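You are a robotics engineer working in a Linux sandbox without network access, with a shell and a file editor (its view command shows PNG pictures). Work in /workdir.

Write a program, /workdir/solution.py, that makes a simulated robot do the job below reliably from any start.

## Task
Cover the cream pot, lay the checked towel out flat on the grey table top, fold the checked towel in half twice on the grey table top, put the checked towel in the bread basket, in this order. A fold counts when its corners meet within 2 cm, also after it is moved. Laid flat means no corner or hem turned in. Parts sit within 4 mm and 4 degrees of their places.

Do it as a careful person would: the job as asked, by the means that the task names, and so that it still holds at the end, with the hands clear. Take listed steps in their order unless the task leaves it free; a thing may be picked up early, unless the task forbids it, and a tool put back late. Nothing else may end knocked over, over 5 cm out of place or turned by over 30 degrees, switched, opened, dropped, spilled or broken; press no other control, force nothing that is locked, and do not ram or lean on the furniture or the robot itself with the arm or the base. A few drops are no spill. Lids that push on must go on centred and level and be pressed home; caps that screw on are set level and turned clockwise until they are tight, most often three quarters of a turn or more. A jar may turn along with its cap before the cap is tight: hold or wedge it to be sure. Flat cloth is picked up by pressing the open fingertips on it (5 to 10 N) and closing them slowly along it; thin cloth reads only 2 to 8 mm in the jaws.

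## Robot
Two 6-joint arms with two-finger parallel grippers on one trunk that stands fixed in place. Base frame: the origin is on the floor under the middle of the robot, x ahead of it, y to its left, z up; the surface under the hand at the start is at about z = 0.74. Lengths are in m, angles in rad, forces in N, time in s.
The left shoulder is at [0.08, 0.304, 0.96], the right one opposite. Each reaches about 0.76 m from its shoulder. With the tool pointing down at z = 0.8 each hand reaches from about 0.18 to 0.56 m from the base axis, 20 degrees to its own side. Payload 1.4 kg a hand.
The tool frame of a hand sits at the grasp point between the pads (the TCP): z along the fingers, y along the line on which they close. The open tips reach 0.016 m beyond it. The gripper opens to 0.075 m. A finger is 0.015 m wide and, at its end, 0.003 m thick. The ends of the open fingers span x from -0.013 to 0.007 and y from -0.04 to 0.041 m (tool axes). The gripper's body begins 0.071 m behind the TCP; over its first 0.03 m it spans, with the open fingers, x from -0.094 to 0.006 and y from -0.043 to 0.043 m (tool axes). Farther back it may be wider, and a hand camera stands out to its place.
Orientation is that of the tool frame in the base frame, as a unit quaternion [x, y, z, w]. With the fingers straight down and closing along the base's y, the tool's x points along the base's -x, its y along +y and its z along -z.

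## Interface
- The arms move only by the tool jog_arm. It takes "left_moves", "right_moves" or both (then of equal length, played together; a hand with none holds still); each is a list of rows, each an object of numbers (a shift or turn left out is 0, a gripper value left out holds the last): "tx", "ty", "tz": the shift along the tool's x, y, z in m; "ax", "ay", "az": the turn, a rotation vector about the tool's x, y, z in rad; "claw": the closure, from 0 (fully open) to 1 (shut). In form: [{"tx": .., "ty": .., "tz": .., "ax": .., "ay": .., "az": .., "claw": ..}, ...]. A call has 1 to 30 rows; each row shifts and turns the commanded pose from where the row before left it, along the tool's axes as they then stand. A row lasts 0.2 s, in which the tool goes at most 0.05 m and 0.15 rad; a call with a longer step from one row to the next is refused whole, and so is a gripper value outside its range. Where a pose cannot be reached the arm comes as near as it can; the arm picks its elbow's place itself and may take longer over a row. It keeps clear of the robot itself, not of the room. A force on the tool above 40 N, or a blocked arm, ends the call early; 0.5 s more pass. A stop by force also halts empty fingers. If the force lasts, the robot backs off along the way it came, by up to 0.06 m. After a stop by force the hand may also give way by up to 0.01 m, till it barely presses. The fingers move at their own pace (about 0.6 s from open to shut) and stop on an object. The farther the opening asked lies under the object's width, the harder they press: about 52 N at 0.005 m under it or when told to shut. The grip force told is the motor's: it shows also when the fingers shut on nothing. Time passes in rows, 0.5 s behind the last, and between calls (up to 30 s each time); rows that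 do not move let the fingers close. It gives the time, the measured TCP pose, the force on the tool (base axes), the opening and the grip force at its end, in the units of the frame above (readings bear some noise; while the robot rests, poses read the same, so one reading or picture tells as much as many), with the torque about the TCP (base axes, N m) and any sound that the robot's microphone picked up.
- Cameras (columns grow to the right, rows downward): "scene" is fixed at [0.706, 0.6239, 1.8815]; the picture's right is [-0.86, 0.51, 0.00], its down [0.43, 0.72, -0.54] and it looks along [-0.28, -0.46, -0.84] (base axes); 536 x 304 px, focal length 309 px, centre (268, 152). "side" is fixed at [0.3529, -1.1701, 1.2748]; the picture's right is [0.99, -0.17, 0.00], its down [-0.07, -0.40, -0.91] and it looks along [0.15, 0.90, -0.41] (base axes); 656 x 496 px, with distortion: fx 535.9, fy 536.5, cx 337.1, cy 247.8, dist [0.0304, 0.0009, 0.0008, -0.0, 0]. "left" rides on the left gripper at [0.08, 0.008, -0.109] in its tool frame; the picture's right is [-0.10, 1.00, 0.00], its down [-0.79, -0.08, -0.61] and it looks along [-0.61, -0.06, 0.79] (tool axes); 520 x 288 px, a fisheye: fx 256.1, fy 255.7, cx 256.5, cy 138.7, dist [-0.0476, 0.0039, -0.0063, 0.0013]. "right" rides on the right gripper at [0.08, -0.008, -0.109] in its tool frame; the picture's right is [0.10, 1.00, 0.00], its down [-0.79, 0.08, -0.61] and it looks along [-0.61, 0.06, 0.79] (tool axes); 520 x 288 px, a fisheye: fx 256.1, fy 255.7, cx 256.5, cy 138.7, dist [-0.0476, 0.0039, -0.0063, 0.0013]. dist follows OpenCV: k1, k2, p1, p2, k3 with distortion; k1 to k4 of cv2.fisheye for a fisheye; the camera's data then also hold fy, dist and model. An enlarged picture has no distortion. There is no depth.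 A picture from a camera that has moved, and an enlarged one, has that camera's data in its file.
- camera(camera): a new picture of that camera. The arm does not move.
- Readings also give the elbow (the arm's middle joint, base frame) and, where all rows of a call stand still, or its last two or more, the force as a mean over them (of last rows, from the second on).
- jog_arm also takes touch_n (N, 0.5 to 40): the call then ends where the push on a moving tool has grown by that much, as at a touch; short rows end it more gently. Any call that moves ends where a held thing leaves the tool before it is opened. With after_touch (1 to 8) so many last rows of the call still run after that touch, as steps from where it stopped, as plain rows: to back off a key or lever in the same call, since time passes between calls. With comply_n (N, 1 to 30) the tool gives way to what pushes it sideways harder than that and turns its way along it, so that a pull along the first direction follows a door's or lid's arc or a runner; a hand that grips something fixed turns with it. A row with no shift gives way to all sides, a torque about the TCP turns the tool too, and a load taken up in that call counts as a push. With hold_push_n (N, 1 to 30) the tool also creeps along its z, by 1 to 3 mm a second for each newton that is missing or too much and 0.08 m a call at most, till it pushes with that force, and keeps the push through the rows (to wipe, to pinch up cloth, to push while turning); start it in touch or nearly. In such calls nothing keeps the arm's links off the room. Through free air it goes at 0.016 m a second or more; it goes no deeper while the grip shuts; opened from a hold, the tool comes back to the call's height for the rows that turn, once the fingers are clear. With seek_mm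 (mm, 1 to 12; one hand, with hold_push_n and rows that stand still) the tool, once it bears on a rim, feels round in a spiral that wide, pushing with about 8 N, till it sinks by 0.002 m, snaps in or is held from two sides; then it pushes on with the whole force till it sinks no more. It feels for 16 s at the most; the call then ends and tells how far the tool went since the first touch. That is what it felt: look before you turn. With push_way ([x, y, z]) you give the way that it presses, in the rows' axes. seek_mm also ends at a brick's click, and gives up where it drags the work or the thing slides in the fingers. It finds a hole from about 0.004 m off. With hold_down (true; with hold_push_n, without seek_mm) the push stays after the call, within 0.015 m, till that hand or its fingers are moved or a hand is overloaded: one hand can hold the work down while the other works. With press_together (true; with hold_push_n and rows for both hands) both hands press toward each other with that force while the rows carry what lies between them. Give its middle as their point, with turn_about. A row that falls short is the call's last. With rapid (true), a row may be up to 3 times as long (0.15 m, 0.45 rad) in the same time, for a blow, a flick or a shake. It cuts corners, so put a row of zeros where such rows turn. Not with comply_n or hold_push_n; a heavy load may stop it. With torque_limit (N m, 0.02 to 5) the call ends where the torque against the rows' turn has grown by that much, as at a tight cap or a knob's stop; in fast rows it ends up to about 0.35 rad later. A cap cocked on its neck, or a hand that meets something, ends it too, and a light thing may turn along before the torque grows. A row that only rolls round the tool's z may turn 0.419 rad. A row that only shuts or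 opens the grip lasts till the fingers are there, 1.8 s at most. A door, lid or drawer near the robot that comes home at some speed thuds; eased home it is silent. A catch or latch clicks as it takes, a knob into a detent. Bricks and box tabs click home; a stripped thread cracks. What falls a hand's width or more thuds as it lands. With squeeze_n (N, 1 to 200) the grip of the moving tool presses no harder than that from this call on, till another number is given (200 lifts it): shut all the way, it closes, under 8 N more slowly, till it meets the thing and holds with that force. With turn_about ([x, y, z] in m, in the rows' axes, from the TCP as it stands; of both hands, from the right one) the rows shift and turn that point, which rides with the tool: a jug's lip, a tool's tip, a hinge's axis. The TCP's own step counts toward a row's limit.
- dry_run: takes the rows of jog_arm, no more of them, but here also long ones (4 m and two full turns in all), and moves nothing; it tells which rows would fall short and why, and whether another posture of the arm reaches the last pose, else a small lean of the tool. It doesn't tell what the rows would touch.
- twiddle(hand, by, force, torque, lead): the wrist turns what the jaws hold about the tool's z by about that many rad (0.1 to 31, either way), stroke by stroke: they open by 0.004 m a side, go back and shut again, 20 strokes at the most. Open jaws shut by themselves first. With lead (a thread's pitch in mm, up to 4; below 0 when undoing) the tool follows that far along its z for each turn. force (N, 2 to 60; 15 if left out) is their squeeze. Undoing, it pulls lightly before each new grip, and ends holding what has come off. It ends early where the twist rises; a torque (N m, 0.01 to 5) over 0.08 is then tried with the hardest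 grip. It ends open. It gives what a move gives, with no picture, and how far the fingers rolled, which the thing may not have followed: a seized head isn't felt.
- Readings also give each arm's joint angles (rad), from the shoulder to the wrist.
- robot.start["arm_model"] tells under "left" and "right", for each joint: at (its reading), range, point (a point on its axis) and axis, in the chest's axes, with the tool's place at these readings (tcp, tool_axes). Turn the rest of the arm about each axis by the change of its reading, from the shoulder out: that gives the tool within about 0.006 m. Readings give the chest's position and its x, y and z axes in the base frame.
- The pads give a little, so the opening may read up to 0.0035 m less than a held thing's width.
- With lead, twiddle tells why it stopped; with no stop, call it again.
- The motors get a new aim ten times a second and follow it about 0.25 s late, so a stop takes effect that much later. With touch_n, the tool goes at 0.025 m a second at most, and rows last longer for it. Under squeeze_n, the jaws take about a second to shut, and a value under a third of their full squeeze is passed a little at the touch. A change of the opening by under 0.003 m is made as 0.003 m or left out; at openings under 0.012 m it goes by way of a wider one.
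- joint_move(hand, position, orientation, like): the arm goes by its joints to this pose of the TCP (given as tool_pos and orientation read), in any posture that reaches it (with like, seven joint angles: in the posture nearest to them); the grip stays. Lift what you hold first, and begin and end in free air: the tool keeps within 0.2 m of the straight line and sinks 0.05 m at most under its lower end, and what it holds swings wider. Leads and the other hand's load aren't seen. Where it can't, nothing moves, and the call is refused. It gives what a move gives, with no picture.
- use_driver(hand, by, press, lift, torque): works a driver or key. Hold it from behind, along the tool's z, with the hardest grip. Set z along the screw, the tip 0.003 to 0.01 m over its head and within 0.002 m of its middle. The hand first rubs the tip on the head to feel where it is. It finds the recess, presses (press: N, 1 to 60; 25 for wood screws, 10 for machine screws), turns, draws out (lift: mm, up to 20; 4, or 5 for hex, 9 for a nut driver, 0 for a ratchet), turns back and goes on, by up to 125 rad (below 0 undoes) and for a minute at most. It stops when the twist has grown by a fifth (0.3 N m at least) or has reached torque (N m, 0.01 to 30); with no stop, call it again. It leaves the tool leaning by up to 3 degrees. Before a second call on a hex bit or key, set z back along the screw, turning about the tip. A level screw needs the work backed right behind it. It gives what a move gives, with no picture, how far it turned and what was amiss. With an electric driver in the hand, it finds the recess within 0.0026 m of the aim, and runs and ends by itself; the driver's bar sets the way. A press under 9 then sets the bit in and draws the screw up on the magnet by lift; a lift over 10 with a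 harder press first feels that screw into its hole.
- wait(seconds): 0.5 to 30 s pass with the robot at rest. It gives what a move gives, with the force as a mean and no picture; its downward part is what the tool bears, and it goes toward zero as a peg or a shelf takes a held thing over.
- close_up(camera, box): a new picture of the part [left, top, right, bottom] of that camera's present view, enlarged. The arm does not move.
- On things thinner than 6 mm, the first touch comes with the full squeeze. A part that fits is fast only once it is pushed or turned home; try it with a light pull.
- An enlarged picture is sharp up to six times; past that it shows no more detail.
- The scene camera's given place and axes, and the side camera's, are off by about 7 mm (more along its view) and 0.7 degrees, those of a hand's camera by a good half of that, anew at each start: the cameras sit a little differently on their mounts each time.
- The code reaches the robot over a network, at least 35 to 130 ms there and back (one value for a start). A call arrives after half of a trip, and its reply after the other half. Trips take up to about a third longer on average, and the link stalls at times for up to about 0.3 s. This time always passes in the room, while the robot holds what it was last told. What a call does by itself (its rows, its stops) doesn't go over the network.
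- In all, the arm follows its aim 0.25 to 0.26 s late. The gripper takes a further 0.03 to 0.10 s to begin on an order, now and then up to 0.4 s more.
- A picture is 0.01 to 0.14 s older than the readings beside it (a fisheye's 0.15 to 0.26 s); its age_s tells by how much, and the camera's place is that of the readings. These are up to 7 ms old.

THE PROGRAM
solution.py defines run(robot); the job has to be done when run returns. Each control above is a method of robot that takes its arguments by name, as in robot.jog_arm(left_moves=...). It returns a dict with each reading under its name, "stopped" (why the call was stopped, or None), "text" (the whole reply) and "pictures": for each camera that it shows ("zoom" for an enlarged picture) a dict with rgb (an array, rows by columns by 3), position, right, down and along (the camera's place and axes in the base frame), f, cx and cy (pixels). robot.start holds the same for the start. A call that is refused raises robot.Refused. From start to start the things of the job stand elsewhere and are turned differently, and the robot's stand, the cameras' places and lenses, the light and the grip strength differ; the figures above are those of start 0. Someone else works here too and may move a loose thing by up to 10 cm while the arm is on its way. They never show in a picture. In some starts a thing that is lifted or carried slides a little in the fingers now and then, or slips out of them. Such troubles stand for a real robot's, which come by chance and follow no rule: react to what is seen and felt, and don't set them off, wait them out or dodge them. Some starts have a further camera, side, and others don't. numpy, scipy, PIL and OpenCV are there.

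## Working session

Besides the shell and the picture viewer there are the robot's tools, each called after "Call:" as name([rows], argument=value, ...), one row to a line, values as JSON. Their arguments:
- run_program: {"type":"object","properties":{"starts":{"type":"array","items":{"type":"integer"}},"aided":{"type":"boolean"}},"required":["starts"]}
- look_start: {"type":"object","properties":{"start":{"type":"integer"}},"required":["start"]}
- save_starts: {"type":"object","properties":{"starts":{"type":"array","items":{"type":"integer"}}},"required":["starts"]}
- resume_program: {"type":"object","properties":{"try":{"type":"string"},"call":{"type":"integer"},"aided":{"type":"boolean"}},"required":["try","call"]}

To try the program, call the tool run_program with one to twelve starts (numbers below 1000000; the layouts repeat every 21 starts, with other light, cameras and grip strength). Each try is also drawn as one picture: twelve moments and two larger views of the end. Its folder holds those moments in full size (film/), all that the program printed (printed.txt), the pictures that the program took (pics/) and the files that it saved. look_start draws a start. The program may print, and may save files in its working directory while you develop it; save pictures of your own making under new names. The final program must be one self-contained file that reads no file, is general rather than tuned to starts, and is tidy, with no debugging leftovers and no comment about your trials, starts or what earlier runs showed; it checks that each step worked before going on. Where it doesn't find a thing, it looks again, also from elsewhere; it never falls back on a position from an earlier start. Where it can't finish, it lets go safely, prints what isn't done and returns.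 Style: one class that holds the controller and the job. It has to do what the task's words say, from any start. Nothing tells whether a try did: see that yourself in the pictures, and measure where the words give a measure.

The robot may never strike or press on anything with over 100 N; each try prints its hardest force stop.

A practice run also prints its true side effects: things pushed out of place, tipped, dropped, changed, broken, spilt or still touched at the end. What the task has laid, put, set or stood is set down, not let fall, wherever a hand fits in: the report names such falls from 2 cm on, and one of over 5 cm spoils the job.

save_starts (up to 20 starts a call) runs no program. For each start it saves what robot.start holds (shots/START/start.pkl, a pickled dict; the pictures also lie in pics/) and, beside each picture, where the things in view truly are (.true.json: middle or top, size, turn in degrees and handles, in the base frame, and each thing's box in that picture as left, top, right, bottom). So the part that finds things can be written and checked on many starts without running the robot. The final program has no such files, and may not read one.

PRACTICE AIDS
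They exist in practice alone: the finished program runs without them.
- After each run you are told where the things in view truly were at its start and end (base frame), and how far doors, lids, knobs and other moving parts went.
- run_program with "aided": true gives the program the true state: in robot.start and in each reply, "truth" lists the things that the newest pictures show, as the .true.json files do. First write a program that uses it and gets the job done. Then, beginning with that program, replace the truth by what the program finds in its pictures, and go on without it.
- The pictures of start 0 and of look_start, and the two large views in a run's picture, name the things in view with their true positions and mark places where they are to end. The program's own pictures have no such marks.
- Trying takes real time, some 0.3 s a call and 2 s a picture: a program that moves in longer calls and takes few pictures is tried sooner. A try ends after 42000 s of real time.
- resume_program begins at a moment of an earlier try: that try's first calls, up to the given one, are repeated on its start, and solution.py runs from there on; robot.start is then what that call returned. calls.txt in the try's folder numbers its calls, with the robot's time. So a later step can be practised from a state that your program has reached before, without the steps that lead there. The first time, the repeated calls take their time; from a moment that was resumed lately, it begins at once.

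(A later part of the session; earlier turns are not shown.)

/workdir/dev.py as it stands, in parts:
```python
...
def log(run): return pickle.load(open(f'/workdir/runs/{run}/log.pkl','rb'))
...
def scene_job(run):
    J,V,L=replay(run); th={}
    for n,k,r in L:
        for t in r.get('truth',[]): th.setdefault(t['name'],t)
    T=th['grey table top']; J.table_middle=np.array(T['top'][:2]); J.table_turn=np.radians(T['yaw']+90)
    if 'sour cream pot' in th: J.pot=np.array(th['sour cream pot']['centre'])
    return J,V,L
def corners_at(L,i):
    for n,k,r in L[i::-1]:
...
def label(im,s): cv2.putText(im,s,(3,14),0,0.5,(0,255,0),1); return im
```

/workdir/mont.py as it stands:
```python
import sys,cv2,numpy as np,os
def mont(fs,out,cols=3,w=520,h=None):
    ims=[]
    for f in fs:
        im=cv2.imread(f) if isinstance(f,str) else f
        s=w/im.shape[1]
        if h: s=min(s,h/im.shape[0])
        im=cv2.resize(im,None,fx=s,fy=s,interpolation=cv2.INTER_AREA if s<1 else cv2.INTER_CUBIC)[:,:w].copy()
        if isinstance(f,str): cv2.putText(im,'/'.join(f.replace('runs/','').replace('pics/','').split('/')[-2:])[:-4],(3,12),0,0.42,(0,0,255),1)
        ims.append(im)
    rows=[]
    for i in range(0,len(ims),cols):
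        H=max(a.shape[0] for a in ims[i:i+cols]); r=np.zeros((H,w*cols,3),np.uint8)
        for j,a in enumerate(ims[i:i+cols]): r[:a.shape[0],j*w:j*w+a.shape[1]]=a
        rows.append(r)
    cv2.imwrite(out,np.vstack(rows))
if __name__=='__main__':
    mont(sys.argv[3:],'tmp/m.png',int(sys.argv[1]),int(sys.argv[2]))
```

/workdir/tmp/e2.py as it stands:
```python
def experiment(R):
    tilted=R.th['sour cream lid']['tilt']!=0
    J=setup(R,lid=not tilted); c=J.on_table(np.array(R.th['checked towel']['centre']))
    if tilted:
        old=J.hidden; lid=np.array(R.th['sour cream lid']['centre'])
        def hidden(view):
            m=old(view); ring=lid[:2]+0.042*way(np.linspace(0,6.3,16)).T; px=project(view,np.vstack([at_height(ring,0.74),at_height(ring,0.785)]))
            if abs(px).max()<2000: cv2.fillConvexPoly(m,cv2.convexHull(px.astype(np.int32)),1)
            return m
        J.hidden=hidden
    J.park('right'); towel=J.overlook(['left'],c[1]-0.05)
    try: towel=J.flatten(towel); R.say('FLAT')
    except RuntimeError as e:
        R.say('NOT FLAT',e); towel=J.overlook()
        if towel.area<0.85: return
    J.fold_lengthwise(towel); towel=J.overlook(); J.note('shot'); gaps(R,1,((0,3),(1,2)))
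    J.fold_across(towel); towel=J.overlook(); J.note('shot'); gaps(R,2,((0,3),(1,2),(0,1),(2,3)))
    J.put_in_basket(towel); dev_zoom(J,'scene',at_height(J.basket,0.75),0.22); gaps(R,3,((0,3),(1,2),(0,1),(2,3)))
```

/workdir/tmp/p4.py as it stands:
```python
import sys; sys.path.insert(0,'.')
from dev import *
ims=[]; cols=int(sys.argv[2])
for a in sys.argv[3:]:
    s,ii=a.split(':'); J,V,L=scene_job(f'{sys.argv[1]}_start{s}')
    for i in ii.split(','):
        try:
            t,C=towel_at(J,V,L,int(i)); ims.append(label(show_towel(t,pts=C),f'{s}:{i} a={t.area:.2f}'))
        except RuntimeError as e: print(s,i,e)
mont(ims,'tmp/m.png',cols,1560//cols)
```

```bash
cd /workdir; for s in 0 1 2 4 6 7; do echo "=== $s"; cut -c1-230 runs/010_start$s/out.txt | grep -v "sour cream\|File \|^    " ; done
```

```text
=== 0
[21 24s 90r] hems []
[58 105s 1394r] hanging
[59 105s 1396r]  towel [[0.461, 0.259, 1.109], [0.442, -0.039, 1.087], [0.491, -0.096, 1.052], [0.502, 0.282, 0.857]] 0.12 1.138
[60 109s 1448r] !! stopped: stopped in row 18 (left hand): the arm was blocked; the commanded pose is now the measured one
[60 109s 1448r] TROUBLE a move fell short (stopped in row 18 (left hand): the arm was blocked; the commanded pose is now the measured one)
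[61 109s 1450r]  towel [[0.244, 0.275, 0.869], [0.28, -0.027, 0.846], [0.284, -0.06, 0.806], [0.407, 0.294, 0.741]] 0.26 0.893
[78 133s 1651r] laid
[79 133s 1653r]  towel [[0.233, 0.25, 0.759], [0.283, 0.073, 0.753], [0.315, -0.035, 0.745], [0.4, 0.272, 0.741]] 0.26 0.796
[79 133s 1653r] flat? 0.275 [0.176 0.354] [0.004 0.031 0.084 0.034] [-0.261 -0.231 -0.057 -0.086]
[79 133s 1653r] hems []
[115 214s 2248r] hanging
[116 214s 2249r]  towel [[0.479, 0.338, 1.107], [0.482, 0.031, 0.863], [0.443, -0.137, 1.124], [0.446, 0.201, 0.874]] 0.14 1.125
[124 226s 2326r] laid
[125 226s 2328r]  towel [[0.222, 0.387, 0.741], [0.388, 0.058, 0.741], [0.223, -0.146, 0.747], [0.335, 0.241, 0.744]] 0.41 0.775
[125 226s 2328r] flat? 0.409 [0.225 0.537] [0.085 0.008 0.14  0.078] [-0.415 -0.277 -0.059 -0.197]
[125 226s 2328r] hems [(np.float64(0.24), np.float64(0.405), 1, 0), (np.float64(0.16), np.float64(0.376), 1, 0), (np.float64(-0.36), np.float64(0.395), 1, 0)]
[138 250s 2449r] !! left hand out of reach, approached as far as the arm can: row 2 (row 2: the arm would meet the robot's body; short by 0.017 m and 0.0 rad)
[138 250s 2449r] TROUBLE a move fell short (out of reach)
[139 250s 2450r]  towel [[0.222, 0.387, 0.741], [0.34, 0.087, 0.807], [0.237, -0.144, 0.746], [0.336, 0.243, 0.744]] 0.41 0.807
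[148 266s 2548r] laid
[149 266s 2550r]  towel [[0.222, 0.387, 0.741], [0.361, 0.069, 0.779], [0.275, -0.133, 0.745], [0.336, 0.243, 0.744]] 0.41 0.779
[149 266s 2550r] flat? 0.412 [0.203 0.529] [0.016 0.064 0.118 0.128] [-0.34  -0.294 -0.092 -0.138]
[149 266s 2550r] hems [(np.float64(0.23), np.float64(0.378), 1, 0), (np.float64(-0.81), np.float64(0.382), 1, 0)]
[162 286s 2663r] !! left hand out of reach, approached as far as the arm can: row 2 (row 2: the arm would meet the robot's body; short by 0.018 m and 0.0 rad)
[162 286s 2663r] TROUBLE a move fell short (out of reach)
[163 286s 2664r]  towel [[0.219, 0.39, 0.744], [0.362, 0.098, 0.821], [0.331, -0.105, 0.743], [0.337, 0.242, 0.742]] 0.38 0.829
[173 304s 2768r] laid
[174 304s 2769r]  towel [[0.216, 0.394, 0.742], [0.357, 0.115, 0.771], [0.375, -0.068, 0.743], [0.337, 0.243, 0.742]] 0.4 0.781
[174 304s 2769r] flat? 0.403 [0.199 0.474] [0.036 0.062 0.041 0.104] [-0.361 -0.271 -0.076 -0.166]
[174 304s 2769r] NOT FLAT the towel does not lie flat
[177 306s 2775r] end
=== 1
[46 41s 157r] lid grip 0.0207 [-0.001 -0.    -0.004]
[67 59s 240r] hems []
[103 139s 1171r] hanging
[104 139s 1173r]  towel [[0.562, 0.277, 1.023], [0.549, -0.158, 0.873], [0.563, -0.243, 1.079], [0.57, 0.183, 0.95]] 0.12 1.11
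[113 151s 1314r] laid
[114 151s 1316r]  towel [[0.336, 0.22, 0.741], [0.345, -0.246, 0.747], [0.206, -0.229, 0.529], [0.36, 0.082, 0.741]] 0.41 0.749
[114 151s 1316r] flat? 0.37 [0.146 0.484] [0.014 0.018 0.026 0.022] [-0.375 -0.362 -0.216 -0.229]
[114 151s 1316r] hems [(np.float64(0.61), np.float64(0.482), 1, 0), (np.float64(0.1), np.float64(0.492), 1, 0), (np.float64(-0.17), np.float64(0.364), 1, 0)]
[133 191s 1581r] hanging
[134 191s 1583r]  towel [[0.579, 0.235, 1.135], [0.569, -0.167, 1.13], [0.635, -0.187, 0.808], [0.557, 0.273, 0.805]] 0.16 1.135
[142 203s 1670r] laid
[143 203s 1672r]  towel [[0.214, 0.25, 0.693], [0.22, -0.193, 0.729], [0.545, -0.185, 0.744], [0.51, 0.287, 0.741]] 0.93 0.752
[143 203s 1672r] flat? 0.97 [0.347 0.478] [0.04  0.017 0.018 0.018] [-0.398 -0.366 -0.019 -0.052]
[143 203s 1672r] hems [(np.float64(1.08), np.float64(0.473), 1, 1)]
[162 239s 1906r] hanging
[163 239s 1908r]  towel [[0.237, 0.265, 0.798], [0.194, -0.203, 0.809], [0.236, -0.178, 1.112], [0.23, 0.253, 1.112]] 0.22 1.115
[172 254s 2004r] laid
[173 254s 2006r]  towel [[0.263, 0.284, 0.742], [0.263, -0.193, 0.741], [0.569, -0.194, 0.746], [0.589, 0.262, 0.741]] 0.94 0.76
[173 254s 2006r] flat? 0.993 [0.343 0.499] [0.023 0.031 0.022 0.013] [-0.352 -0.009  0.01  -0.332]
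[173 254s 2006r] hems [(np.float64(0.87), np.float64(0.494), 0, 0), (np.float64(0.79), np.float64(0.438), 1, 0), (np.float64(0.59), np.float64(0.454), 1, 0)]
[184 275s 2124r] TROUBLE the corner is not where it was
[185 275s 2128r]  towel [[0.244, 0.261, 0.741], [0.271, -0.161, 0.803], [0.566, -0.213, 0.741], [0.578, 0.264, 0.741]] 0.94 0.803
[196 291s 2216r] laid
[197 291s 2218r]  towel [[0.247, 0.266, 0.741], [0.389, -0.133, 0.744], [0.53, -0.216, 0.742], [0.58, 0.257, 0.741]] 0.87 0.765
[197 291s 2218r] flat? 0.902 [0.346 0.472] [0.097 0.028 0.008 0.008] [-0.369 -0.024  0.006 -0.339]
[197 291s 2218r] NOT FLAT the towel does not lie flat
[219 328s 2442r] near corner left [0.246 0.275] [0.264 0.284]
[220 328s 2447r] near corner right [ 0.216 -0.195] [ 0.274 -0.196]
[228 338s 2504r] shot
[229 338s 2506r]  towel [[0.262, 0.283, 0.741], [0.349, -0.143, 0.75], [0.248, -0.188, 0.755], [0.282, 0.258, 0.744]] 0.41 0.769
[229 338s 2506r]  towel [[0.262, 0.283, 0.741], [0.349, -0.143, 0.75], [0.248, -0.188, 0.755], [0.282, 0.258, 0.744]] 0.41 0.769
[229 338s 2506r] GAP 1 [array([-20.,  25.,  -3.]), array([101.,  45.,  -5.])]
[245 364s 2683r] shot
[246 364s 2685r]  towel [[0.243, -0.187, 0.76], [0.358, -0.132, 0.742], [0.266, -0.184, 0.741], [0.3, -0.151, 0.749]] 0.22 0.776
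[246 364s 2685r]  towel [[0.243, -0.187, 0.76], [0.358, -0.132, 0.742], [0.266, -0.184, 0.741], [0.3, -0.151, 0.749]] 0.22 0.776
[246 364s 2685r] GAP 2 [array([-57., -36.,  11.]), array([92., 52.,  1.]), array([-115.,  -55.,   18.]), array([-34., -33.,  -8.])]
Traceback (most recent call last):
RuntimeError: the jaws do not catch the towel's end
[253 377s 2726r] end
=== 2
[21 24s 87r] hems []
[27 34s 220r] TROUBLE the jaws do not catch the towel
[28 34s 222r]  towel [[0.411, 0.23, 0.755], [0.417, 0.381, 0.743], [0.473, 0.314, 0.789], [0.494, 0.182, 0.741]] 0.21 0.809
[33 40s 246r] laid
[34 40s 248r]  towel [[0.411, 0.23, 0.755], [0.417, 0.381, 0.743], [0.473, 0.314, 0.789], [0.494, 0.182, 0.741]] 0.21 0.809
[34 40s 248r] flat? 0.24 [0.206 0.275] [0.072 0.052 0.018 0.06 ] [-0.3   -0.186  0.001 -0.113]
[34 40s 248r] hems []
[72 127s 1250r] hanging
[73 127s 1252r]  towel [[0.622, 0.11, 0.861], [0.622, -0.217, 1.049], [0.613, -0.169, 0.967], [0.597, 0.247, 1.084]] 0.15 1.131
[78 136s 1340r] !! stopped: stopped in row 1 (right hand): the force on the tool passed its limit at 40 N (the readings are from after the stop); the commanded pose is now the me
[78 136s 1340r] TROUBLE a move fell short (stopped in row 1 (right hand): the force on the tool passed its limit at 40 N (the readings are from after the stop); the commanded pose is now the measured one)
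[79 136s 1341r]  towel [[0.55, 0.112, 0.741], [0.262, -0.164, 0.73], [0.358, -0.131, 0.742], [0.341, 0.278, 0.748]] 0.45 0.773
[84 144s 1369r] laid
[85 144s 1371r]  towel [[0.55, 0.112, 0.741], [0.262, -0.164, 0.73], [0.358, -0.131, 0.742], [0.342, 0.279, 0.747]] 0.45 0.773
[85 144s 1371r] flat? 0.448 [0.27  0.442] [0.175 0.007 0.023 0.002] [-0.548 -0.326 -0.075 -0.297]
[85 144s 1371r] hems [(np.float64(0.26), np.float64(0.416), 1, 0), (np.float64(-0.82), np.float64(0.408), 1, 0)]
[103 182s 1633r] hanging
[104 182s 1635r]  towel [[0.631, 0.266, 1.144], [0.646, -0.072, 1.132], [0.612, -0.099, 1.05], [0.62, 0.138, 0.862]] 0.13 1.187
[113 196s 1748r] laid
[114 196s 1751r]  towel [[0.322, 0.298, 0.748], [0.329, -0.077, 0.752], [0.335, -0.049, 0.741], [0.477, 0.128, 0.751]] 0.3 0.793
[114 196s 1751r] flat? 0.311 [0.203 0.51 ] [0.032 0.034 0.125 0.146] [-0.38  -0.341 -0.138 -0.177]
[114 196s 1751r] hems [(np.float64(-0.36), np.float64(0.494), 1, 0), (np.float64(-0.37), np.float64(0.48), 0, 0), (np.float64(-0.76), np.float64(0.4), 0, 0)]
[135 247s 2108r] hanging
[136 247s 2110r]  towel [[0.547, -0.127, 0.813], [0.616, 0.27, 0.968], [0.516, 0.202, 1.076], [0.618, -0.204, 1.109]] 0.2 1.113
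[145 261s 2228r] laid
[146 261s 2233r]  towel [[0.115, 0.104, 0.08], [0.378, 0.274, 0.001], [0.28, 0.137, 0.001], [0.325, -0.1, 0.001]] 0.31 0.08
[146 261s 2233r] flat? 0.008 [0.018 0.076] [0.006 0.002 0.003 0.006] [-0.373 -0.355 -0.355 -0.373]
[146 261s 2233r] NOT FLAT the towel does not lie flat
Traceback (most recent call last):
RuntimeError: the towel does not lie flat

During handling of the above exception, another exception occurred:

Traceback (most recent call last):
RuntimeError: the towel is not in view
[149 263s 2247r] end
=== 4
[21 23s 82r] hems []
[28 36s 206r] TROUBLE the jaws do not catch the towel
[29 36s 208r]  towel [[0.293, 0.04, 0.741], [0.307, 0.173, 0.741], [0.351, 0.123, 0.78], [0.393, -0.016, 0.741]] 0.21 0.808
[34 43s 232r] laid
[35 43s 234r]  towel [[0.293, 0.04, 0.741], [0.307, 0.173, 0.741], [0.351, 0.123, 0.78], [0.393, -0.016, 0.741]] 0.21 0.808
[35 43s 234r] flat? 0.226 [0.205 0.239] [0.037 0.055 0.007 0.069] [-0.273 -0.223 -0.022 -0.073]
[35 43s 234r] hems []
[72 121s 1032r] hanging
[73 121s 1033r]  towel [[0.486, 0.123, 1.107], [0.504, -0.312, 1.069], [0.545, -0.339, 0.823], [0.551, 0.117, 0.823]] 0.11 1.118
[76 129s 1153r] !! stopped: stopped in row 3 (right hand): the arm was blocked; the commanded pose is now the measured one
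[76 129s 1153r] TROUBLE a move fell short (stopped in row 3 (right hand): the arm was blocked; the commanded pose is now the measured one)
[77 129s 1155r]  towel [[0.23, 0.124, 0.777], [0.201, -0.306, 0.749], [0.408, -0.351, 0.741], [0.52, 0.067, 0.741]] 0.65 0.779
[94 151s 1337r] laid
[95 151s 1339r]  towel [[0.311, 0.093, 0.756], [0.276, -0.225, 0.751], [0.411, -0.365, 0.741], [0.495, 0.063, 0.741]] 0.53 0.78
[95 151s 1339r] flat? 0.545 [0.223 0.46 ] [0.069 0.026 0.017 0.018] [-0.326 -0.106 -0.033 -0.253]
[95 151s 1339r] hems [(np.float64(0.29), np.float64(0.456), 0, 0), (np.float64(0.14), np.float64(0.412), 0, 0), (np.float64(0.11), np.float64(0.375), 0, 0)]
[106 173s 1504r] TROUBLE the corner is not where it was
[107 173s 1507r]  towel [[0.308, 0.059, 0.804], [0.273, -0.193, 0.753], [0.418, -0.359, 0.741], [0.466, 0.083, 0.741]] 0.49 0.804
[117 188s 1579r] laid
[118 188s 1581r]  towel [[0.294, 0.073, 0.772], [0.273, -0.193, 0.753], [0.418, -0.359, 0.741], [0.454, 0.083, 0.741]] 0.49 0.785
[118 188s 1581r] flat? 0.495 [0.211 0.439] [0.047 0.016 0.016 0.038] [-0.308 -0.098 -0.061 -0.271]
[118 188s 1581r] hems [(np.float64(0.1), np.float64(0.405), 0, 0), (np.float64(-0.2), np.float64(0.441), 1, 0), (np.float64(-0.23), np.float64(0.376), 0, 0)]
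[154 268s 2211r] hanging
[155 268s 2213r]  towel [[0.397, -0.34, 0.905], [0.544, 0.081, 0.814], [0.495, 0.127, 1.085], [0.498, -0.308, 1.083]] 0.17 1.111
[164 283s 2318r] laid
[165 283s 2320r]  towel [[0.275, -0.354, 0.741], [0.459, 0.068, 0.744], [0.251, 0.216, 0.741], [0.255, -0.154, 0.753]] 0.73 0.771
[165 283s 2320r] flat? 0.755 [0.299 0.524] [0.129 0.038 0.058 0.01 ] [-0.495 -0.219 -0.015 -0.291]
[165 283s 2320r] NOT FLAT the towel does not lie flat
[168 285s 2326r] end
=== 6
[43 36s 144r] lid grip 0.0199 [ 0.001  0.002 -0.001]
[62 52s 214r] hems []
[101 134s 1142r] hanging
[102 134s 1144r]  towel [[0.559, 0.186, 0.835], [0.561, -0.142, 1.05], [0.573, -0.036, 0.863], [0.541, 0.352, 1.103]] 0.16 1.105
[111 146s 1263r] laid
[112 146s 1266r]  towel [[0.469, 0.183, 0.741], [0.272, -0.151, 0.741], [0.427, -0.036, 0.743], [0.291, 0.371, 0.747]] 0.4 0.775
[112 146s 1266r] flat? 0.433 [0.218 0.594] [0.025 0.149 0.169 0.015] [-0.348 -0.13  -0.116 -0.334]
[112 146s 1266r] hems [(np.float64(0.19), np.float64(0.453), 1, 0), (np.float64(-0.22), np.float64(0.42), 1, 0), (np.float64(-0.44), np.float64(0.418), 1, 0)]
[134 198s 1653r] hanging
[135 198s 1654r]  towel [[0.608, 0.379, 1.06], [0.582, 0.001, 0.821], [0.567, -0.124, 1.111], [0.575, 0.273, 0.954]] 0.14 1.117
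[144 211s 1780r] laid
[145 211s 1781r]  towel [[0.308, 0.406, 0.741], [0.486, -0.025, 0.743], [0.207, -0.155, 0.74], [0.41, 0.258, 0.741]] 0.57 0.765
[145 211s 1781r] flat? 0.585 [0.272 0.572] [0.004 0.121 0.171 0.015] [-0.376 -0.105 -0.081 -0.352]
[145 211s 1781r] hems [(np.float64(0.23), np.float64(0.474), 1, 0)]
[164 250s 2032r] hanging
[165 250s 2033r]  towel [[0.586, 0.334, 1.132], [0.554, -0.066, 1.097], [0.554, -0.084, 0.793], [0.565, 0.38, 0.815]] 0.17 1.132
[174 263s 2119r] laid
[175 263s 2121r]  towel [[0.262, 0.351, 0.75], [0.25, -0.086, 0.777], [0.542, -0.107, 0.746], [0.513, 0.367, 0.741]] 0.89 0.777
[175 263s 2121r] flat? 0.948 [0.32  0.518] [0.015 0.005 0.012 0.04 ] [-0.373 -0.348 -0.029 -0.053]
[175 263s 2121r] hems [(np.float64(1.07), np.float64(0.477), 1, 1)]
[192 296s 2335r] hanging
[193 296s 2336r]  towel [[0.207, 0.389, 0.813], [0.204, -0.069, 0.792], [0.236, -0.079, 1.1], [0.221, 0.34, 1.118]] 0.22 1.118
[202 311s 2428r] laid
[203 311s 2430r]  towel [[0.247, 0.384, 0.741], [0.257, -0.087, 0.741], [0.573, -0.086, 0.751], [0.564, 0.377, 0.741]] 0.96 0.757
[203 311s 2430r] flat? 1.01 [0.346 0.51 ] [0.019 0.012 0.023 0.042] [-0.361 -0.34   0.005 -0.016]
[203 311s 2430r] NOT FLAT the towel does not lie flat
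[226 349s 2641r] near corner left [0.224 0.407] [0.236 0.392]
[227 349s 2645r] near corner right [ 0.246 -0.104] [ 0.258 -0.082]
[235 360s 2701r] shot
[236 360s 2703r]  towel [[0.238, 0.386, 0.741], [0.266, -0.084, 0.741], [0.275, -0.078, 0.77], [0.269, 0.38, 0.754]] 0.45 0.77
[236 360s 2703r]  towel [[0.238, 0.386, 0.741], [0.266, -0.084, 0.741], [0.275, -0.078, 0.77], [0.269, 0.38, 0.754]] 0.45 0.77
[236 360s 2703r] GAP 1 [array([-31.,   6., -13.]), array([ -9.,  -6., -29.])]
Traceback (most recent call last):
RuntimeError: the jaws do not catch the towel's end
[243 372s 2745r] end
=== 7
[48 41s 163r] lid grip 0.0207 [-0.001  0.001 -0.003]
[69 59s 237r] hems []
[100 124s 968r] TROUBLE the corner is not where it was
[101 124s 975r]  towel [[0.398, -0.213, 0.741], [0.396, -0.36, 0.949], [0.418, -0.289, 0.741], [0.463, -0.134, 0.741]] 0.24 0.975
[111 140s 1139r] laid
[112 140s 1142r]  towel [[0.398, -0.214, 0.741], [0.397, -0.169, 0.741], [0.423, -0.281, 0.741], [0.464, -0.135, 0.741]] 0.28 0.808
[112 140s 1142r] flat? 0.266 [0.217 0.292] [0.096 0.027 0.045 0.031] [-0.316 -0.203  0.046 -0.067]
[112 140s 1142r] hems []
[150 228s 1810r] hanging
[151 228s 1812r]  towel [[0.534, 0.251, 1.091], [0.575, -0.119, 0.867], [0.544, -0.245, 1.105], [0.619, 0.07, 0.879]] 0.15 1.123
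[159 239s 1902r] laid
[160 239s 1904r]  towel [[0.254, 0.266, 0.741], [0.45, -0.125, 0.75], [0.228, -0.259, 0.752], [0.459, 0.074, 0.775]] 0.45 0.775
[160 239s 1904r] flat? 0.457 [0.235 0.564] [0.01  0.15  0.156 0.002] [-0.355 -0.121 -0.108 -0.343]
[160 239s 1904r] hems [(np.float64(0.17), np.float64(0.405), 1, 0), (np.float64(0.0), np.float64(0.382), 1, 0), (np.float64(-0.2), np.float64(0.448), 1, 0)]
[190 309s 2339r] TROUBLE the corner is not where it was
[191 309s 2344r]  towel [[0.445, -0.163, 0.781], [0.381, -0.357, 0.931], [0.418, -0.287, 0.741], [0.422, -0.212, 0.741]] 0.2 0.975
[202 325s 2455r] laid
[203 325s 2456r]  towel [[0.432, -0.158, 0.742], [0.381, -0.146, 0.741], [0.415, -0.284, 0.744], [0.423, -0.213, 0.741]] 0.23 0.786
[203 325s 2456r] flat? 0.206 [0.221 0.259] [0.003 0.083 0.023 0.036] [-0.256 -0.036 -0.01  -0.23 ]
[203 325s 2456r] hems []
[241 410s 3328r] hanging
[242 410s 3330r]  towel [[0.536, -0.093, 1.015], [0.573, 0.109, 0.822], [0.547, 0.215, 1.117], [0.527, -0.149, 1.078]] 0.14 1.117
[251 423s 3483r] laid
[252 423s 3486r]  towel [[0.233, -0.132, 0.726], [0.439, 0.036, 0.741], [0.282, -0.155, 0.748], [0.199, -0.191, 0.595]] 0.34 0.786
[252 423s 3486r] flat? 0.347 [0.197 0.345] [0.017 0.061 0.012 0.067] [-0.385 -0.19  -0.137 -0.332]
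[252 423s 3486r] NOT FLAT the towel does not lie flat
[255 425s 3493r] end
```

```bash
cd /workdir && for s in 8 10 12 13 15 16; do echo "=== $s"; cut -c1-200 runs/010_start$s/out.txt | sed 's/np.float64//g' | grep -v "sour cream\|File \|^    \|hanging$\|laid$\|shot$" ; done
```

```text
=== 8
[21 23s 91r] hems []
[27 35s 211r] TROUBLE the jaws do not catch the towel
[28 35s 212r]  towel [[0.257, 0.025, 0.741], [0.321, 0.152, 0.741], [0.359, 0.067, 0.792], [0.35, -0.053, 0.765]] 0.22 0.802
[34 42s 239r]  towel [[0.257, 0.025, 0.741], [0.321, 0.152, 0.741], [0.359, 0.067, 0.792], [0.35, -0.053, 0.765]] 0.22 0.802
[34 42s 239r] flat? 0.217 [0.183 0.254] [0.029 0.07  0.031 0.029] [-0.306 -0.088  0.006 -0.213]
[34 42s 239r] hems []
[70 122s 1102r]  towel [[0.526, 0.105, 0.857], [0.558, -0.325, 0.924], [0.505, -0.258, 1.039], [0.511, 0.109, 1.03]] 0.13 1.111
[74 130s 1222r] !! stopped: stopped in row 2 (right hand): the arm was blocked; the commanded pose is now the measured one
[74 130s 1222r] TROUBLE a move fell short (stopped in row 2 (right hand): the arm was blocked; the commanded pose is now the measured one)
[75 130s 1223r]  towel [[0.391, 0.111, 0.741], [0.288, -0.307, 0.769], [0.286, -0.298, 0.767], [0.183, 0.111, 0.739]] 0.46 0.782
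[93 151s 1394r]  towel [[0.369, 0.072, 0.741], [0.272, -0.375, 0.758], [0.328, -0.262, 0.743], [0.217, 0.077, 0.742]] 0.38 0.792
[93 151s 1394r] flat? 0.374 [0.155 0.453] [0.054 0.053 0.006 0.006] [-0.355 -0.2   -0.166 -0.32 ]
[93 151s 1395r] hems [((0.31), (0.453), 1, 0), ((-0.08), (0.45), 0, 0), ((-0.12), (0.409), 0, 0)]
[112 187s 1650r]  towel [[0.533, 0.157, 1.119], [0.513, -0.234, 1.108], [0.489, -0.272, 0.976], [0.489, 0.128, 0.805]] 0.16 1.164
[122 201s 1774r]  towel [[0.204, 0.18, 0.751], [0.219, -0.259, 0.75], [0.27, -0.267, 0.741], [0.438, 0.102, 0.751]] 0.57 0.79
[122 201s 1774r] flat? 0.592 [0.273 0.468] [0.01  0.011 0.125 0.062] [-0.374 -0.335 -0.063 -0.102]
[122 201s 1774r] hems [((0.23), (0.405), 1, 0), ((0.08), (0.434), 1, 0)]
[141 236s 2037r]  towel [[0.472, 0.15, 0.803], [0.579, -0.259, 0.865], [0.505, -0.226, 1.093], [0.526, 0.166, 1.122]] 0.16 1.135
[150 249s 2124r]  towel [[0.415, 0.189, 0.741], [0.423, -0.273, 0.741], [0.206, -0.256, 0.746], [0.222, 0.177, 0.752]] 0.67 0.769
[150 249s 2124r] flat? 0.69 [0.268 0.481] [0.004 0.04  0.063 0.024] [-0.352 -0.309 -0.042 -0.086]
[150 249s 2124r] NOT FLAT the towel does not lie flat
[153 251s 2130r] end
=== 10
[46 42s 162r] lid grip 0.0204 [ 0.001  0.001 -0.002]
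[66 60s 246r] hems []
[104 141s 1259r]  towel [[0.55, 0.299, 1.033], [0.564, -0.106, 0.852], [0.562, -0.165, 1.109], [0.578, 0.24, 1.061]] 0.14 1.156
[114 154s 1399r]  towel [[0.38, 0.368, 0.741], [0.418, -0.104, 0.742], [0.186, -0.022, 0.631], [0.379, 0.281, 0.745]] 0.48 0.782
[114 154s 1399r] flat? 0.466 [0.213 0.474] [0.039 0.008 0.066 0.041] [-0.373 -0.16  -0.134 -0.347]
[114 154s 1399r] hems [((0.77), (0.478), 1, 0), ((0.11), (0.461), 0, 0), ((-0.06), (0.481), 0, 0)]
[123 175s 1504r] missed
[141 206s 1747r]  towel [[0.555, 0.332, 1.121], [0.603, -0.061, 1.118], [0.605, -0.09, 0.826], [0.571, 0.375, 0.816]] 0.16 1.129
[150 219s 1849r]  towel [[0.248, 0.356, 0.774], [0.277, -0.089, 0.747], [0.516, -0.088, 0.755], [0.486, 0.38, 0.743]] 0.81 0.774
[150 219s 1849r] flat? 0.837 [0.294 0.51 ] [0.031 0.012 0.017 0.038] [-0.362 -0.35  -0.056 -0.068]
[150 219s 1849r] hems [((1.08), (0.473), 1, 1)]
[170 252s 2035r]  towel [[0.252, 0.354, 0.809], [0.191, -0.107, 0.827], [0.229, -0.08, 1.121], [0.217, 0.337, 1.131]] 0.2 1.131
[180 267s 2132r]  towel [[0.26, 0.378, 0.741], [0.262, -0.097, 0.741], [0.575, -0.083, 0.762], [0.583, 0.37, 0.749]] 0.96 0.762
[180 267s 2132r] flat? 1.006 [0.344 0.484] [0.014 0.017 0.012 0.016] [-0.341  0.003  0.007 -0.337]
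[180 267s 2132r] hems [((0.93), (0.45), 1, 1), ((0.91), (0.482), 0, 0)]
[200 305s 2336r]  towel [[0.183, 0.35, 0.807], [0.232, -0.107, 0.836], [0.232, -0.083, 1.112], [0.227, 0.336, 1.117]] 0.18 1.126
[210 319s 2436r]  towel [[0.243, 0.367, 0.741], [0.266, -0.108, 0.741], [0.576, -0.082, 0.756], [0.572, 0.364, 0.741]] 0.96 0.759
[210 319s 2436r] flat? 0.997 [0.344 0.484] [0.009 0.018 0.023 0.014] [-0.347 -0.343  0.001 -0.003]
[210 319s 2436r] NOT FLAT the towel does not lie flat
[231 357s 2688r] near corner left [0.238 0.374] [0.268 0.38 ]
[232 357s 2694r] near corner right [ 0.242 -0.11 ] [ 0.268 -0.096]
[242 369s 2769r]  towel [[0.262, 0.375, 0.741], [0.262, -0.096, 0.741], [0.264, -0.071, 0.779], [0.262, 0.359, 0.757]] 0.45 0.779
[242 369s 2769r]  towel [[0.262, 0.375, 0.741], [0.262, -0.096, 0.741], [0.264, -0.071, 0.779], [0.262, 0.359, 0.757]] 0.45 0.779
[242 369s 2769r] GAP 1 [array([  0.,  16., -16.]), array([ -2., -25., -38.])]
[258 395s 2933r]  towel [[0.2, -0.013, 0.746], [0.261, -0.09, 0.741], [0.229, -0.068, 0.773], [0.321, -0.032, 0.743]] 0.24 0.782
[258 395s 2933r]  towel [[0.2, -0.013, 0.746], [0.261, -0.09, 0.741], [0.229, -0.068, 0.773], [0.321, -0.032, 0.743]] 0.24 0.782
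[258 395s 2933r] GAP 2 [array([-121.,   19.,    3.]), array([ 32., -22., -32.]), array([-61.,  77.,   5.]), array([-92., -36.,  30.])]
[269 416s 3169r]  towel [[0.291, -0.442, 0.957], [0.269, -0.532, 0.896], [0.272, -0.466, 0.931], [0.357, -0.51, 1.006]] 0.11 1.065
[275 427s 3321r]  towel [[0.468, -0.354, 0.746], [0.392, -0.484, 0.775], [0.427, -0.446, 0.76], [0.524, -0.449, 0.748]] 0.23 0.786
[275 427s 3321r] GAP 3 [array([-56.,  95.,  -2.]), array([-35., -38.,  15.]), array([ 76., 130., -29.]), array([-97.,   3.,  12.])]
[275 427s 3321r] end
=== 12
[48 42s 159r] !! stopped: stopped in row 1 (left hand): the held thing left the tool; the commanded pose is now the measured one
[48 42s 159r] LID a move fell short (stopped in row 1 (left hand): the held thing left the tool; the commanded pose is now the measured one)
[53 50s 183r] hems []
[59 60s 218r] TROUBLE the jaws do not catch the towel
[60 60s 219r]  towel [[0.329, 0.272, 0.741], [0.31, 0.407, 0.745], [0.363, 0.37, 0.787], [0.438, 0.247, 0.776]] 0.21 0.81
[66 68s 246r]  towel [[0.329, 0.272, 0.741], [0.31, 0.407, 0.745], [0.363, 0.37, 0.787], [0.438, 0.247, 0.776]] 0.21 0.81
[66 68s 246r] flat? 0.269 [0.197 0.342] [0.061 0.111 0.03  0.027] [-0.272  0.054  0.114 -0.212]
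[66 68s 246r] hems []
[97 135s 1007r] TROUBLE the corner is not where it was
[98 135s 1018r]  towel [[0.325, -0.089, 0.741], [0.387, -0.368, 0.771], [0.366, -0.368, 0.939], [0.408, -0.15, 0.741]] 0.23 0.971
[109 150s 1184r]  towel [[0.297, -0.082, 0.741], [0.369, -0.141, 0.772], [0.36, 0.031, 0.741], [0.404, -0.104, 0.741]] 0.23 0.803
[109 150s 1184r] flat? 0.033 [0.076 0.08 ] [0.016 0.016 0.008 0.018] [0.019 0.019 0.099 0.099]
[109 150s 1184r] hems []
[111 158s 1198r] !! stopped: stopped in row 14 (left hand): the force on the tool passed its limit at 40 N (the readings are from after the stop); the commanded pose is now the me
[111 158s 1198r] TROUBLE a move fell short (stopped in row 14 (left hand): the force on the tool passed its limit at 40 N (the readings are from after the stop); the commanded pose is now the measured
[112 158s 1199r]  towel [[0.297, -0.082, 0.741], [0.369, -0.141, 0.772], [0.36, 0.031, 0.741], [0.404, -0.104, 0.741]] 0.23 0.803
[118 165s 1222r]  towel [[0.297, -0.082, 0.741], [0.369, -0.141, 0.772], [0.36, 0.031, 0.741], [0.404, -0.104, 0.741]] 0.23 0.803
[118 165s 1222r] flat? 0.033 [0.078 0.082] [0.016 0.016 0.007 0.019] [0.011 0.023 0.104 0.091]
[118 165s 1222r] hems []
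[125 178s 1258r] TROUBLE the jaws do not catch the towel
[126 178s 1259r]  towel [[0.297, -0.082, 0.741], [0.369, -0.141, 0.772], [0.36, 0.031, 0.741], [0.404, -0.104, 0.741]] 0.23 0.803
[132 186s 1280r]  towel [[0.297, -0.082, 0.741], [0.369, -0.141, 0.772], [0.36, 0.031, 0.741], [0.404, -0.104, 0.741]] 0.23 0.803
[132 186s 1280r] flat? 0.031 [0.076 0.076] [0.015 0.015 0.016 0.015] [-0.008  0.046  0.1    0.046]
[132 186s 1280r] NOT FLAT the towel does not lie flat
[135 188s 1286r] end
=== 13
[48 41s 161r] lid grip 0.0208 [ 0.001  0.    -0.003]
[68 58s 236r] hems []
[106 138s 1218r]  towel [[0.524, 0.234, 1.092], [0.535, -0.048, 0.865], [0.488, -0.228, 1.075], [0.539, 0.181, 0.926]] 0.1 1.13
[116 150s 1342r]  towel [[0.231, 0.246, 0.748], [0.423, -0.053, 0.743], [0.235, -0.245, 0.744], [0.354, 0.162, 0.741]] 0.41 0.769
[116 150s 1342r] flat? 0.421 [0.224 0.56 ] [0.017 0.015 0.154 0.15 ] [-0.344 -0.332 -0.109 -0.121]
[116 150s 1342r] hems [((-0.17), (0.411), 1, 0), ((-0.43), (0.41), 1, 0)]
[134 191s 1624r] !! left hand out of reach, approached as far as the arm can: row 1 (row 1: the arm would meet the robot's body; short by 0.0 m and 0.0 rad)
[134 191s 1624r] TROUBLE a move fell short (out of reach)
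[135 191s 1626r]  towel [[0.438, -0.086, 0.741], [0.363, -0.37, 0.967], [0.493, -0.304, 0.741], [0.304, -0.137, 0.756]] 0.32 0.967
[146 207s 1738r]  towel [[0.443, -0.088, 0.742], [0.354, -0.093, 0.763], [0.501, -0.3, 0.741], [0.305, -0.133, 0.755]] 0.31 0.805
[146 207s 1738r] flat? 0.305 [0.231 0.266] [0.036 0.006 0.031 0.032] [-0.325 -0.282 -0.053 -0.097]
[146 207s 1738r] hems []
[182 275s 2217r] !! left hand out of reach, approached as far as the arm can: row 1 (row 1: the arm would meet the robot's body; short by 0.0 m and 0.0 rad)
[182 275s 2217r] TROUBLE a move fell short (out of reach)
[183 275s 2218r]  towel [[0.247, -0.134, 0.753], [0.272, -0.238, 0.759], [0.352, -0.396, 0.918], [0.399, -0.222, 0.741]] 0.21 0.969
[194 291s 2322r]  towel [[0.243, -0.133, 0.752], [0.274, -0.236, 0.756], [0.371, -0.164, 0.744], [0.398, -0.219, 0.741]] 0.18 0.798
[194 291s 2322r] flat? 0.2 [0.175 0.23 ] [0.038 0.014 0.014 0.01 ] [-0.328 -0.29  -0.118 -0.156]
[194 291s 2322r] hems []
[232 369s 2906r]  towel [[0.503, -0.203, 1.08], [0.546, 0.179, 0.94], [0.489, 0.244, 1.085], [0.505, -0.021, 0.878]] 0.13 1.146
[242 384s 3177r]  towel [[0.179, -0.201, 0.677], [0.354, 0.133, 0.741], [0.22, 0.318, 0.746], [0.34, -0.03, 0.741]] 0.49 0.77
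[242 384s 3177r] flat? 0.478 [0.22  0.522] [0.058 0.107 0.125 0.007] [-0.415 -0.199 -0.1   -0.316]
[242 384s 3177r] NOT FLAT the towel does not lie flat
[245 386s 3184r] end
=== 15
[21 24s 88r] hems []
[59 104s 1292r]  towel [[0.434, 0.306, 1.108], [0.488, -0.027, 0.969], [0.48, -0.176, 1.105], [0.475, 0.166, 0.893]] 0.13 1.134
[69 117s 1432r]  towel [[0.212, 0.332, 0.741], [0.287, -0.03, 0.755], [0.213, -0.156, 0.759], [0.36, 0.171, 0.741]] 0.37 0.776
[69 117s 1432r] flat? 0.364 [0.191 0.546] [0.032 0.011 0.149 0.125] [-0.316 -0.3   -0.109 -0.125]
[69 117s 1432r] hems [((0.21), (0.418), 1, 0), ((-0.11), (0.392), 0, 0)]
[81 144s 1626r] !! right hand out of reach, approached as far as the arm can: row 18 (row 18: the arm would meet the robot's body; short by 0.027 m and 0.0 rad)
[81 144s 1626r] TROUBLE a move fell short (out of reach)
[82 144s 1628r]  towel [[0.243, 0.332, 0.741], [0.288, -0.028, 0.756], [0.212, -0.155, 0.76], [0.359, 0.162, 0.768]] 0.35 0.791
[87 153s 1687r] NOT FLAT the right hand cannot reach [ 0.21 -0.18  0.87]
Traceback (most recent call last):
RuntimeError: a move fell short (out of reach)

During handling of the above exception, another exception occurred:

Traceback (most recent call last):
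RuntimeError: the right hand cannot reach [ 0.21 -0.18  0.87]

During handling of the above exception, another exception occurred:

Traceback (most recent call last):
RuntimeError: the right hand cannot reach [ 0.21 -0.18  0.87]
[87 153s 1687r] end
=== 16
[21 24s 88r] hems []
[51 83s 883r] TROUBLE the corner is not where it was
[52 83s 891r]  towel [[0.36, -0.126, 0.741], [0.448, -0.381, 0.833], [0.408, -0.337, 0.943], [0.456, -0.159, 0.741]] 0.21 0.981
[64 102s 1109r]  towel [[0.358, -0.126, 0.741], [0.503, -0.027, 0.75], [0.443, 0.019, 0.759], [0.458, -0.133, 0.741]] 0.25 0.797
[64 102s 1109r] flat? 0.172 [0.178 0.325] [0.032 0.091 0.053 0.04 ] [-0.282 -0.115 -0.    -0.167]
[64 102s 1109r] hems []
[71 115s 1240r] TROUBLE the right hand cannot reach [0.4  0.35 1.23]
[72 115s 1243r]  towel [[0.358, -0.126, 0.741], [0.501, -0.025, 0.752], [0.443, 0.033, 0.754], [0.458, -0.133, 0.741]] 0.24 0.807
[84 131s 1379r]  towel [[0.357, -0.127, 0.741], [0.503, 0.003, 0.758], [0.464, 0.057, 0.758], [0.463, -0.099, 0.741]] 0.24 0.793
[84 131s 1379r] flat? 0.192 [0.178 0.352] [0.039 0.091 0.07  0.059] [-0.28  -0.11  -0.003 -0.173]
[84 131s 1379r] hems []
[91 148s 1503r] TROUBLE the right hand cannot reach [0.4  0.35 1.23]
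[92 148s 1506r]  towel [[0.357, -0.127, 0.741], [0.5, 0.005, 0.757], [0.461, 0.058, 0.758], [0.463, -0.097, 0.741]] 0.23 0.803
[104 164s 1616r]  towel [[0.358, -0.128, 0.741], [0.478, 0.043, 0.745], [0.49, 0.106, 0.744], [0.455, -0.067, 0.741]] 0.25 0.792
[104 164s 1616r] flat? 0.238 [0.176 0.358] [0.034 0.094 0.034 0.059] [-0.271 -0.095 -0.057 -0.232]
[104 164s 1616r] hems []
[111 182s 1746r] TROUBLE the right hand cannot reach [0.4  0.35 1.22]
[112 182s 1748r]  towel [[0.357, -0.128, 0.741], [0.471, 0.047, 0.743], [0.479, 0.107, 0.749], [0.455, -0.063, 0.741]] 0.24 0.793
[124 198s 1879r]  towel [[0.374, -0.141, 0.741], [0.432, 0.108, 0.743], [0.454, 0.173, 0.741], [0.436, -0.002, 0.741]] 0.25 0.795
[124 198s 1879r] flat? 0.251 [0.148 0.362] [0.071 0.002 0.025 0.036] [-0.323 -0.182 -0.072 -0.212]
[124 198s 1879r] NOT FLAT the towel does not lie flat
[127 201s 1885r] end
```

```bash
cd /workdir && export OMP_NUM_THREADS=1 && python3 - <<'E'
s=open('dev.py').read()
s=s.replace("    if 'sour cream pot' in th: J.pot=np.array(th['sour cream pot']['centre'])\n","    if 'sour cream pot' in th: J.pot=np.array(th['sour cream pot']['centre'])\n    B=th['basket']; J.basket=np.r_[B['top'][:2],np.radians(B['yaw']+90)]; J.centre=np.clip(-T['top'][1],0.26,0.345)\n")
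open('dev.py','w').write(s)
E
rm -f tmp/m.png; time python3 tmp/p4.py 010 3 10:113,149,179,209,241,257 6:174,202,235
```

```text
real	0m15.517s
user	0m15.568s
sys	0m0.887s
```

View /workdir/tmp/m.png

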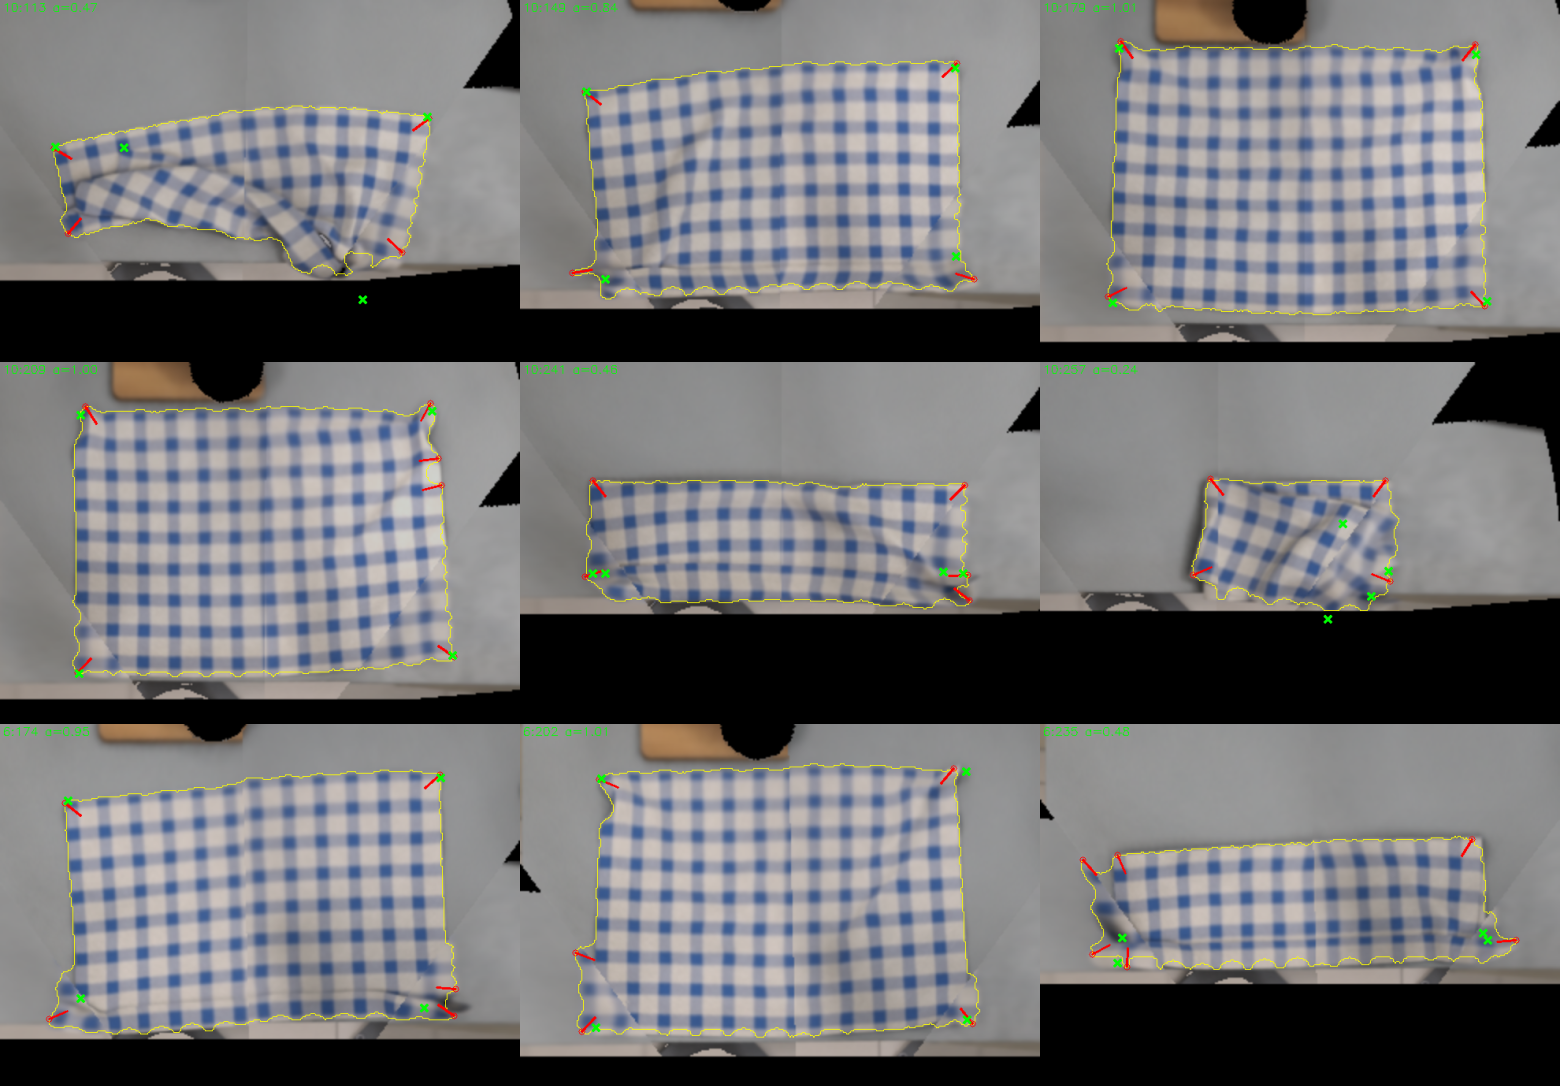

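```bash
cd /workdir && export OMP_NUM_THREADS=1 && cat > tmp/z.py <<'E'
"""raw pictures: z.py RUN COLS s:calls (a call means the latest picture at or before it)"""
import sys; sys.path.insert(0,'.')
from dev import *
ims=[]; cols=int(sys.argv[2])
for a in sys.argv[3:]:
    s,ii=a.split(':'); L=log(f'{sys.argv[1]}_start{s}')
    for i in map(int,ii.split(',')):
        j=max(q for q in range(1,i+1) if L[q][0] in('camera','close_up')); P=L[j][2]['pictures']; p=P.get('zoom') or P[L[j][1]['camera']]
        im=p['rgb'][...,::-1].copy(); ims.append(label(im,f"{s}:{j} {L[j][1]['camera']}"))
os.path.exists('tmp/m.png') and os.remove('tmp/m.png'); mont(ims,'tmp/m.png',cols,1560//cols)
E
cat mont.py; python3 tmp/z.py 010 3 10:141,150,170,180,210,242,258,269,275
```

```text
import sys,cv2,numpy as np,os
def mont(fs,out,cols=3,w=520,h=None):
    ims=[]
    for f in fs:
        im=cv2.imread(f) if isinstance(f,str) else f
        s=w/im.shape[1]
        if h: s=min(s,h/im.shape[0])
        im=cv2.resize(im,None,fx=s,fy=s,interpolation=cv2.INTER_AREA if s<1 else cv2.INTER_CUBIC)[:,:w].copy()
        if isinstance(f,str): cv2.putText(im,'/'.join(f.replace('runs/','').replace('pics/','').split('/')[-2:])[:-4],(3,12),0,0.42,(0,0,255),1)
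        ims.append(im)
    rows=[]
    for i in range(0,len(ims),cols):
        H=max(a.shape[0] for a in ims[i:i+cols]); r=np.zeros((H,w*cols,3),np.uint8)
        for j,a in enumerate(ims[i:i+cols]): r[:a.shape[0],j*w:j*w+a.shape[1]]=a
        rows.append(r)
    cv2.imwrite(out,np.vstack(rows))
if __name__=='__main__':
    mont(sys.argv[3:],'tmp/m.png',int(sys.argv[1]),int(sys.argv[2]))
```

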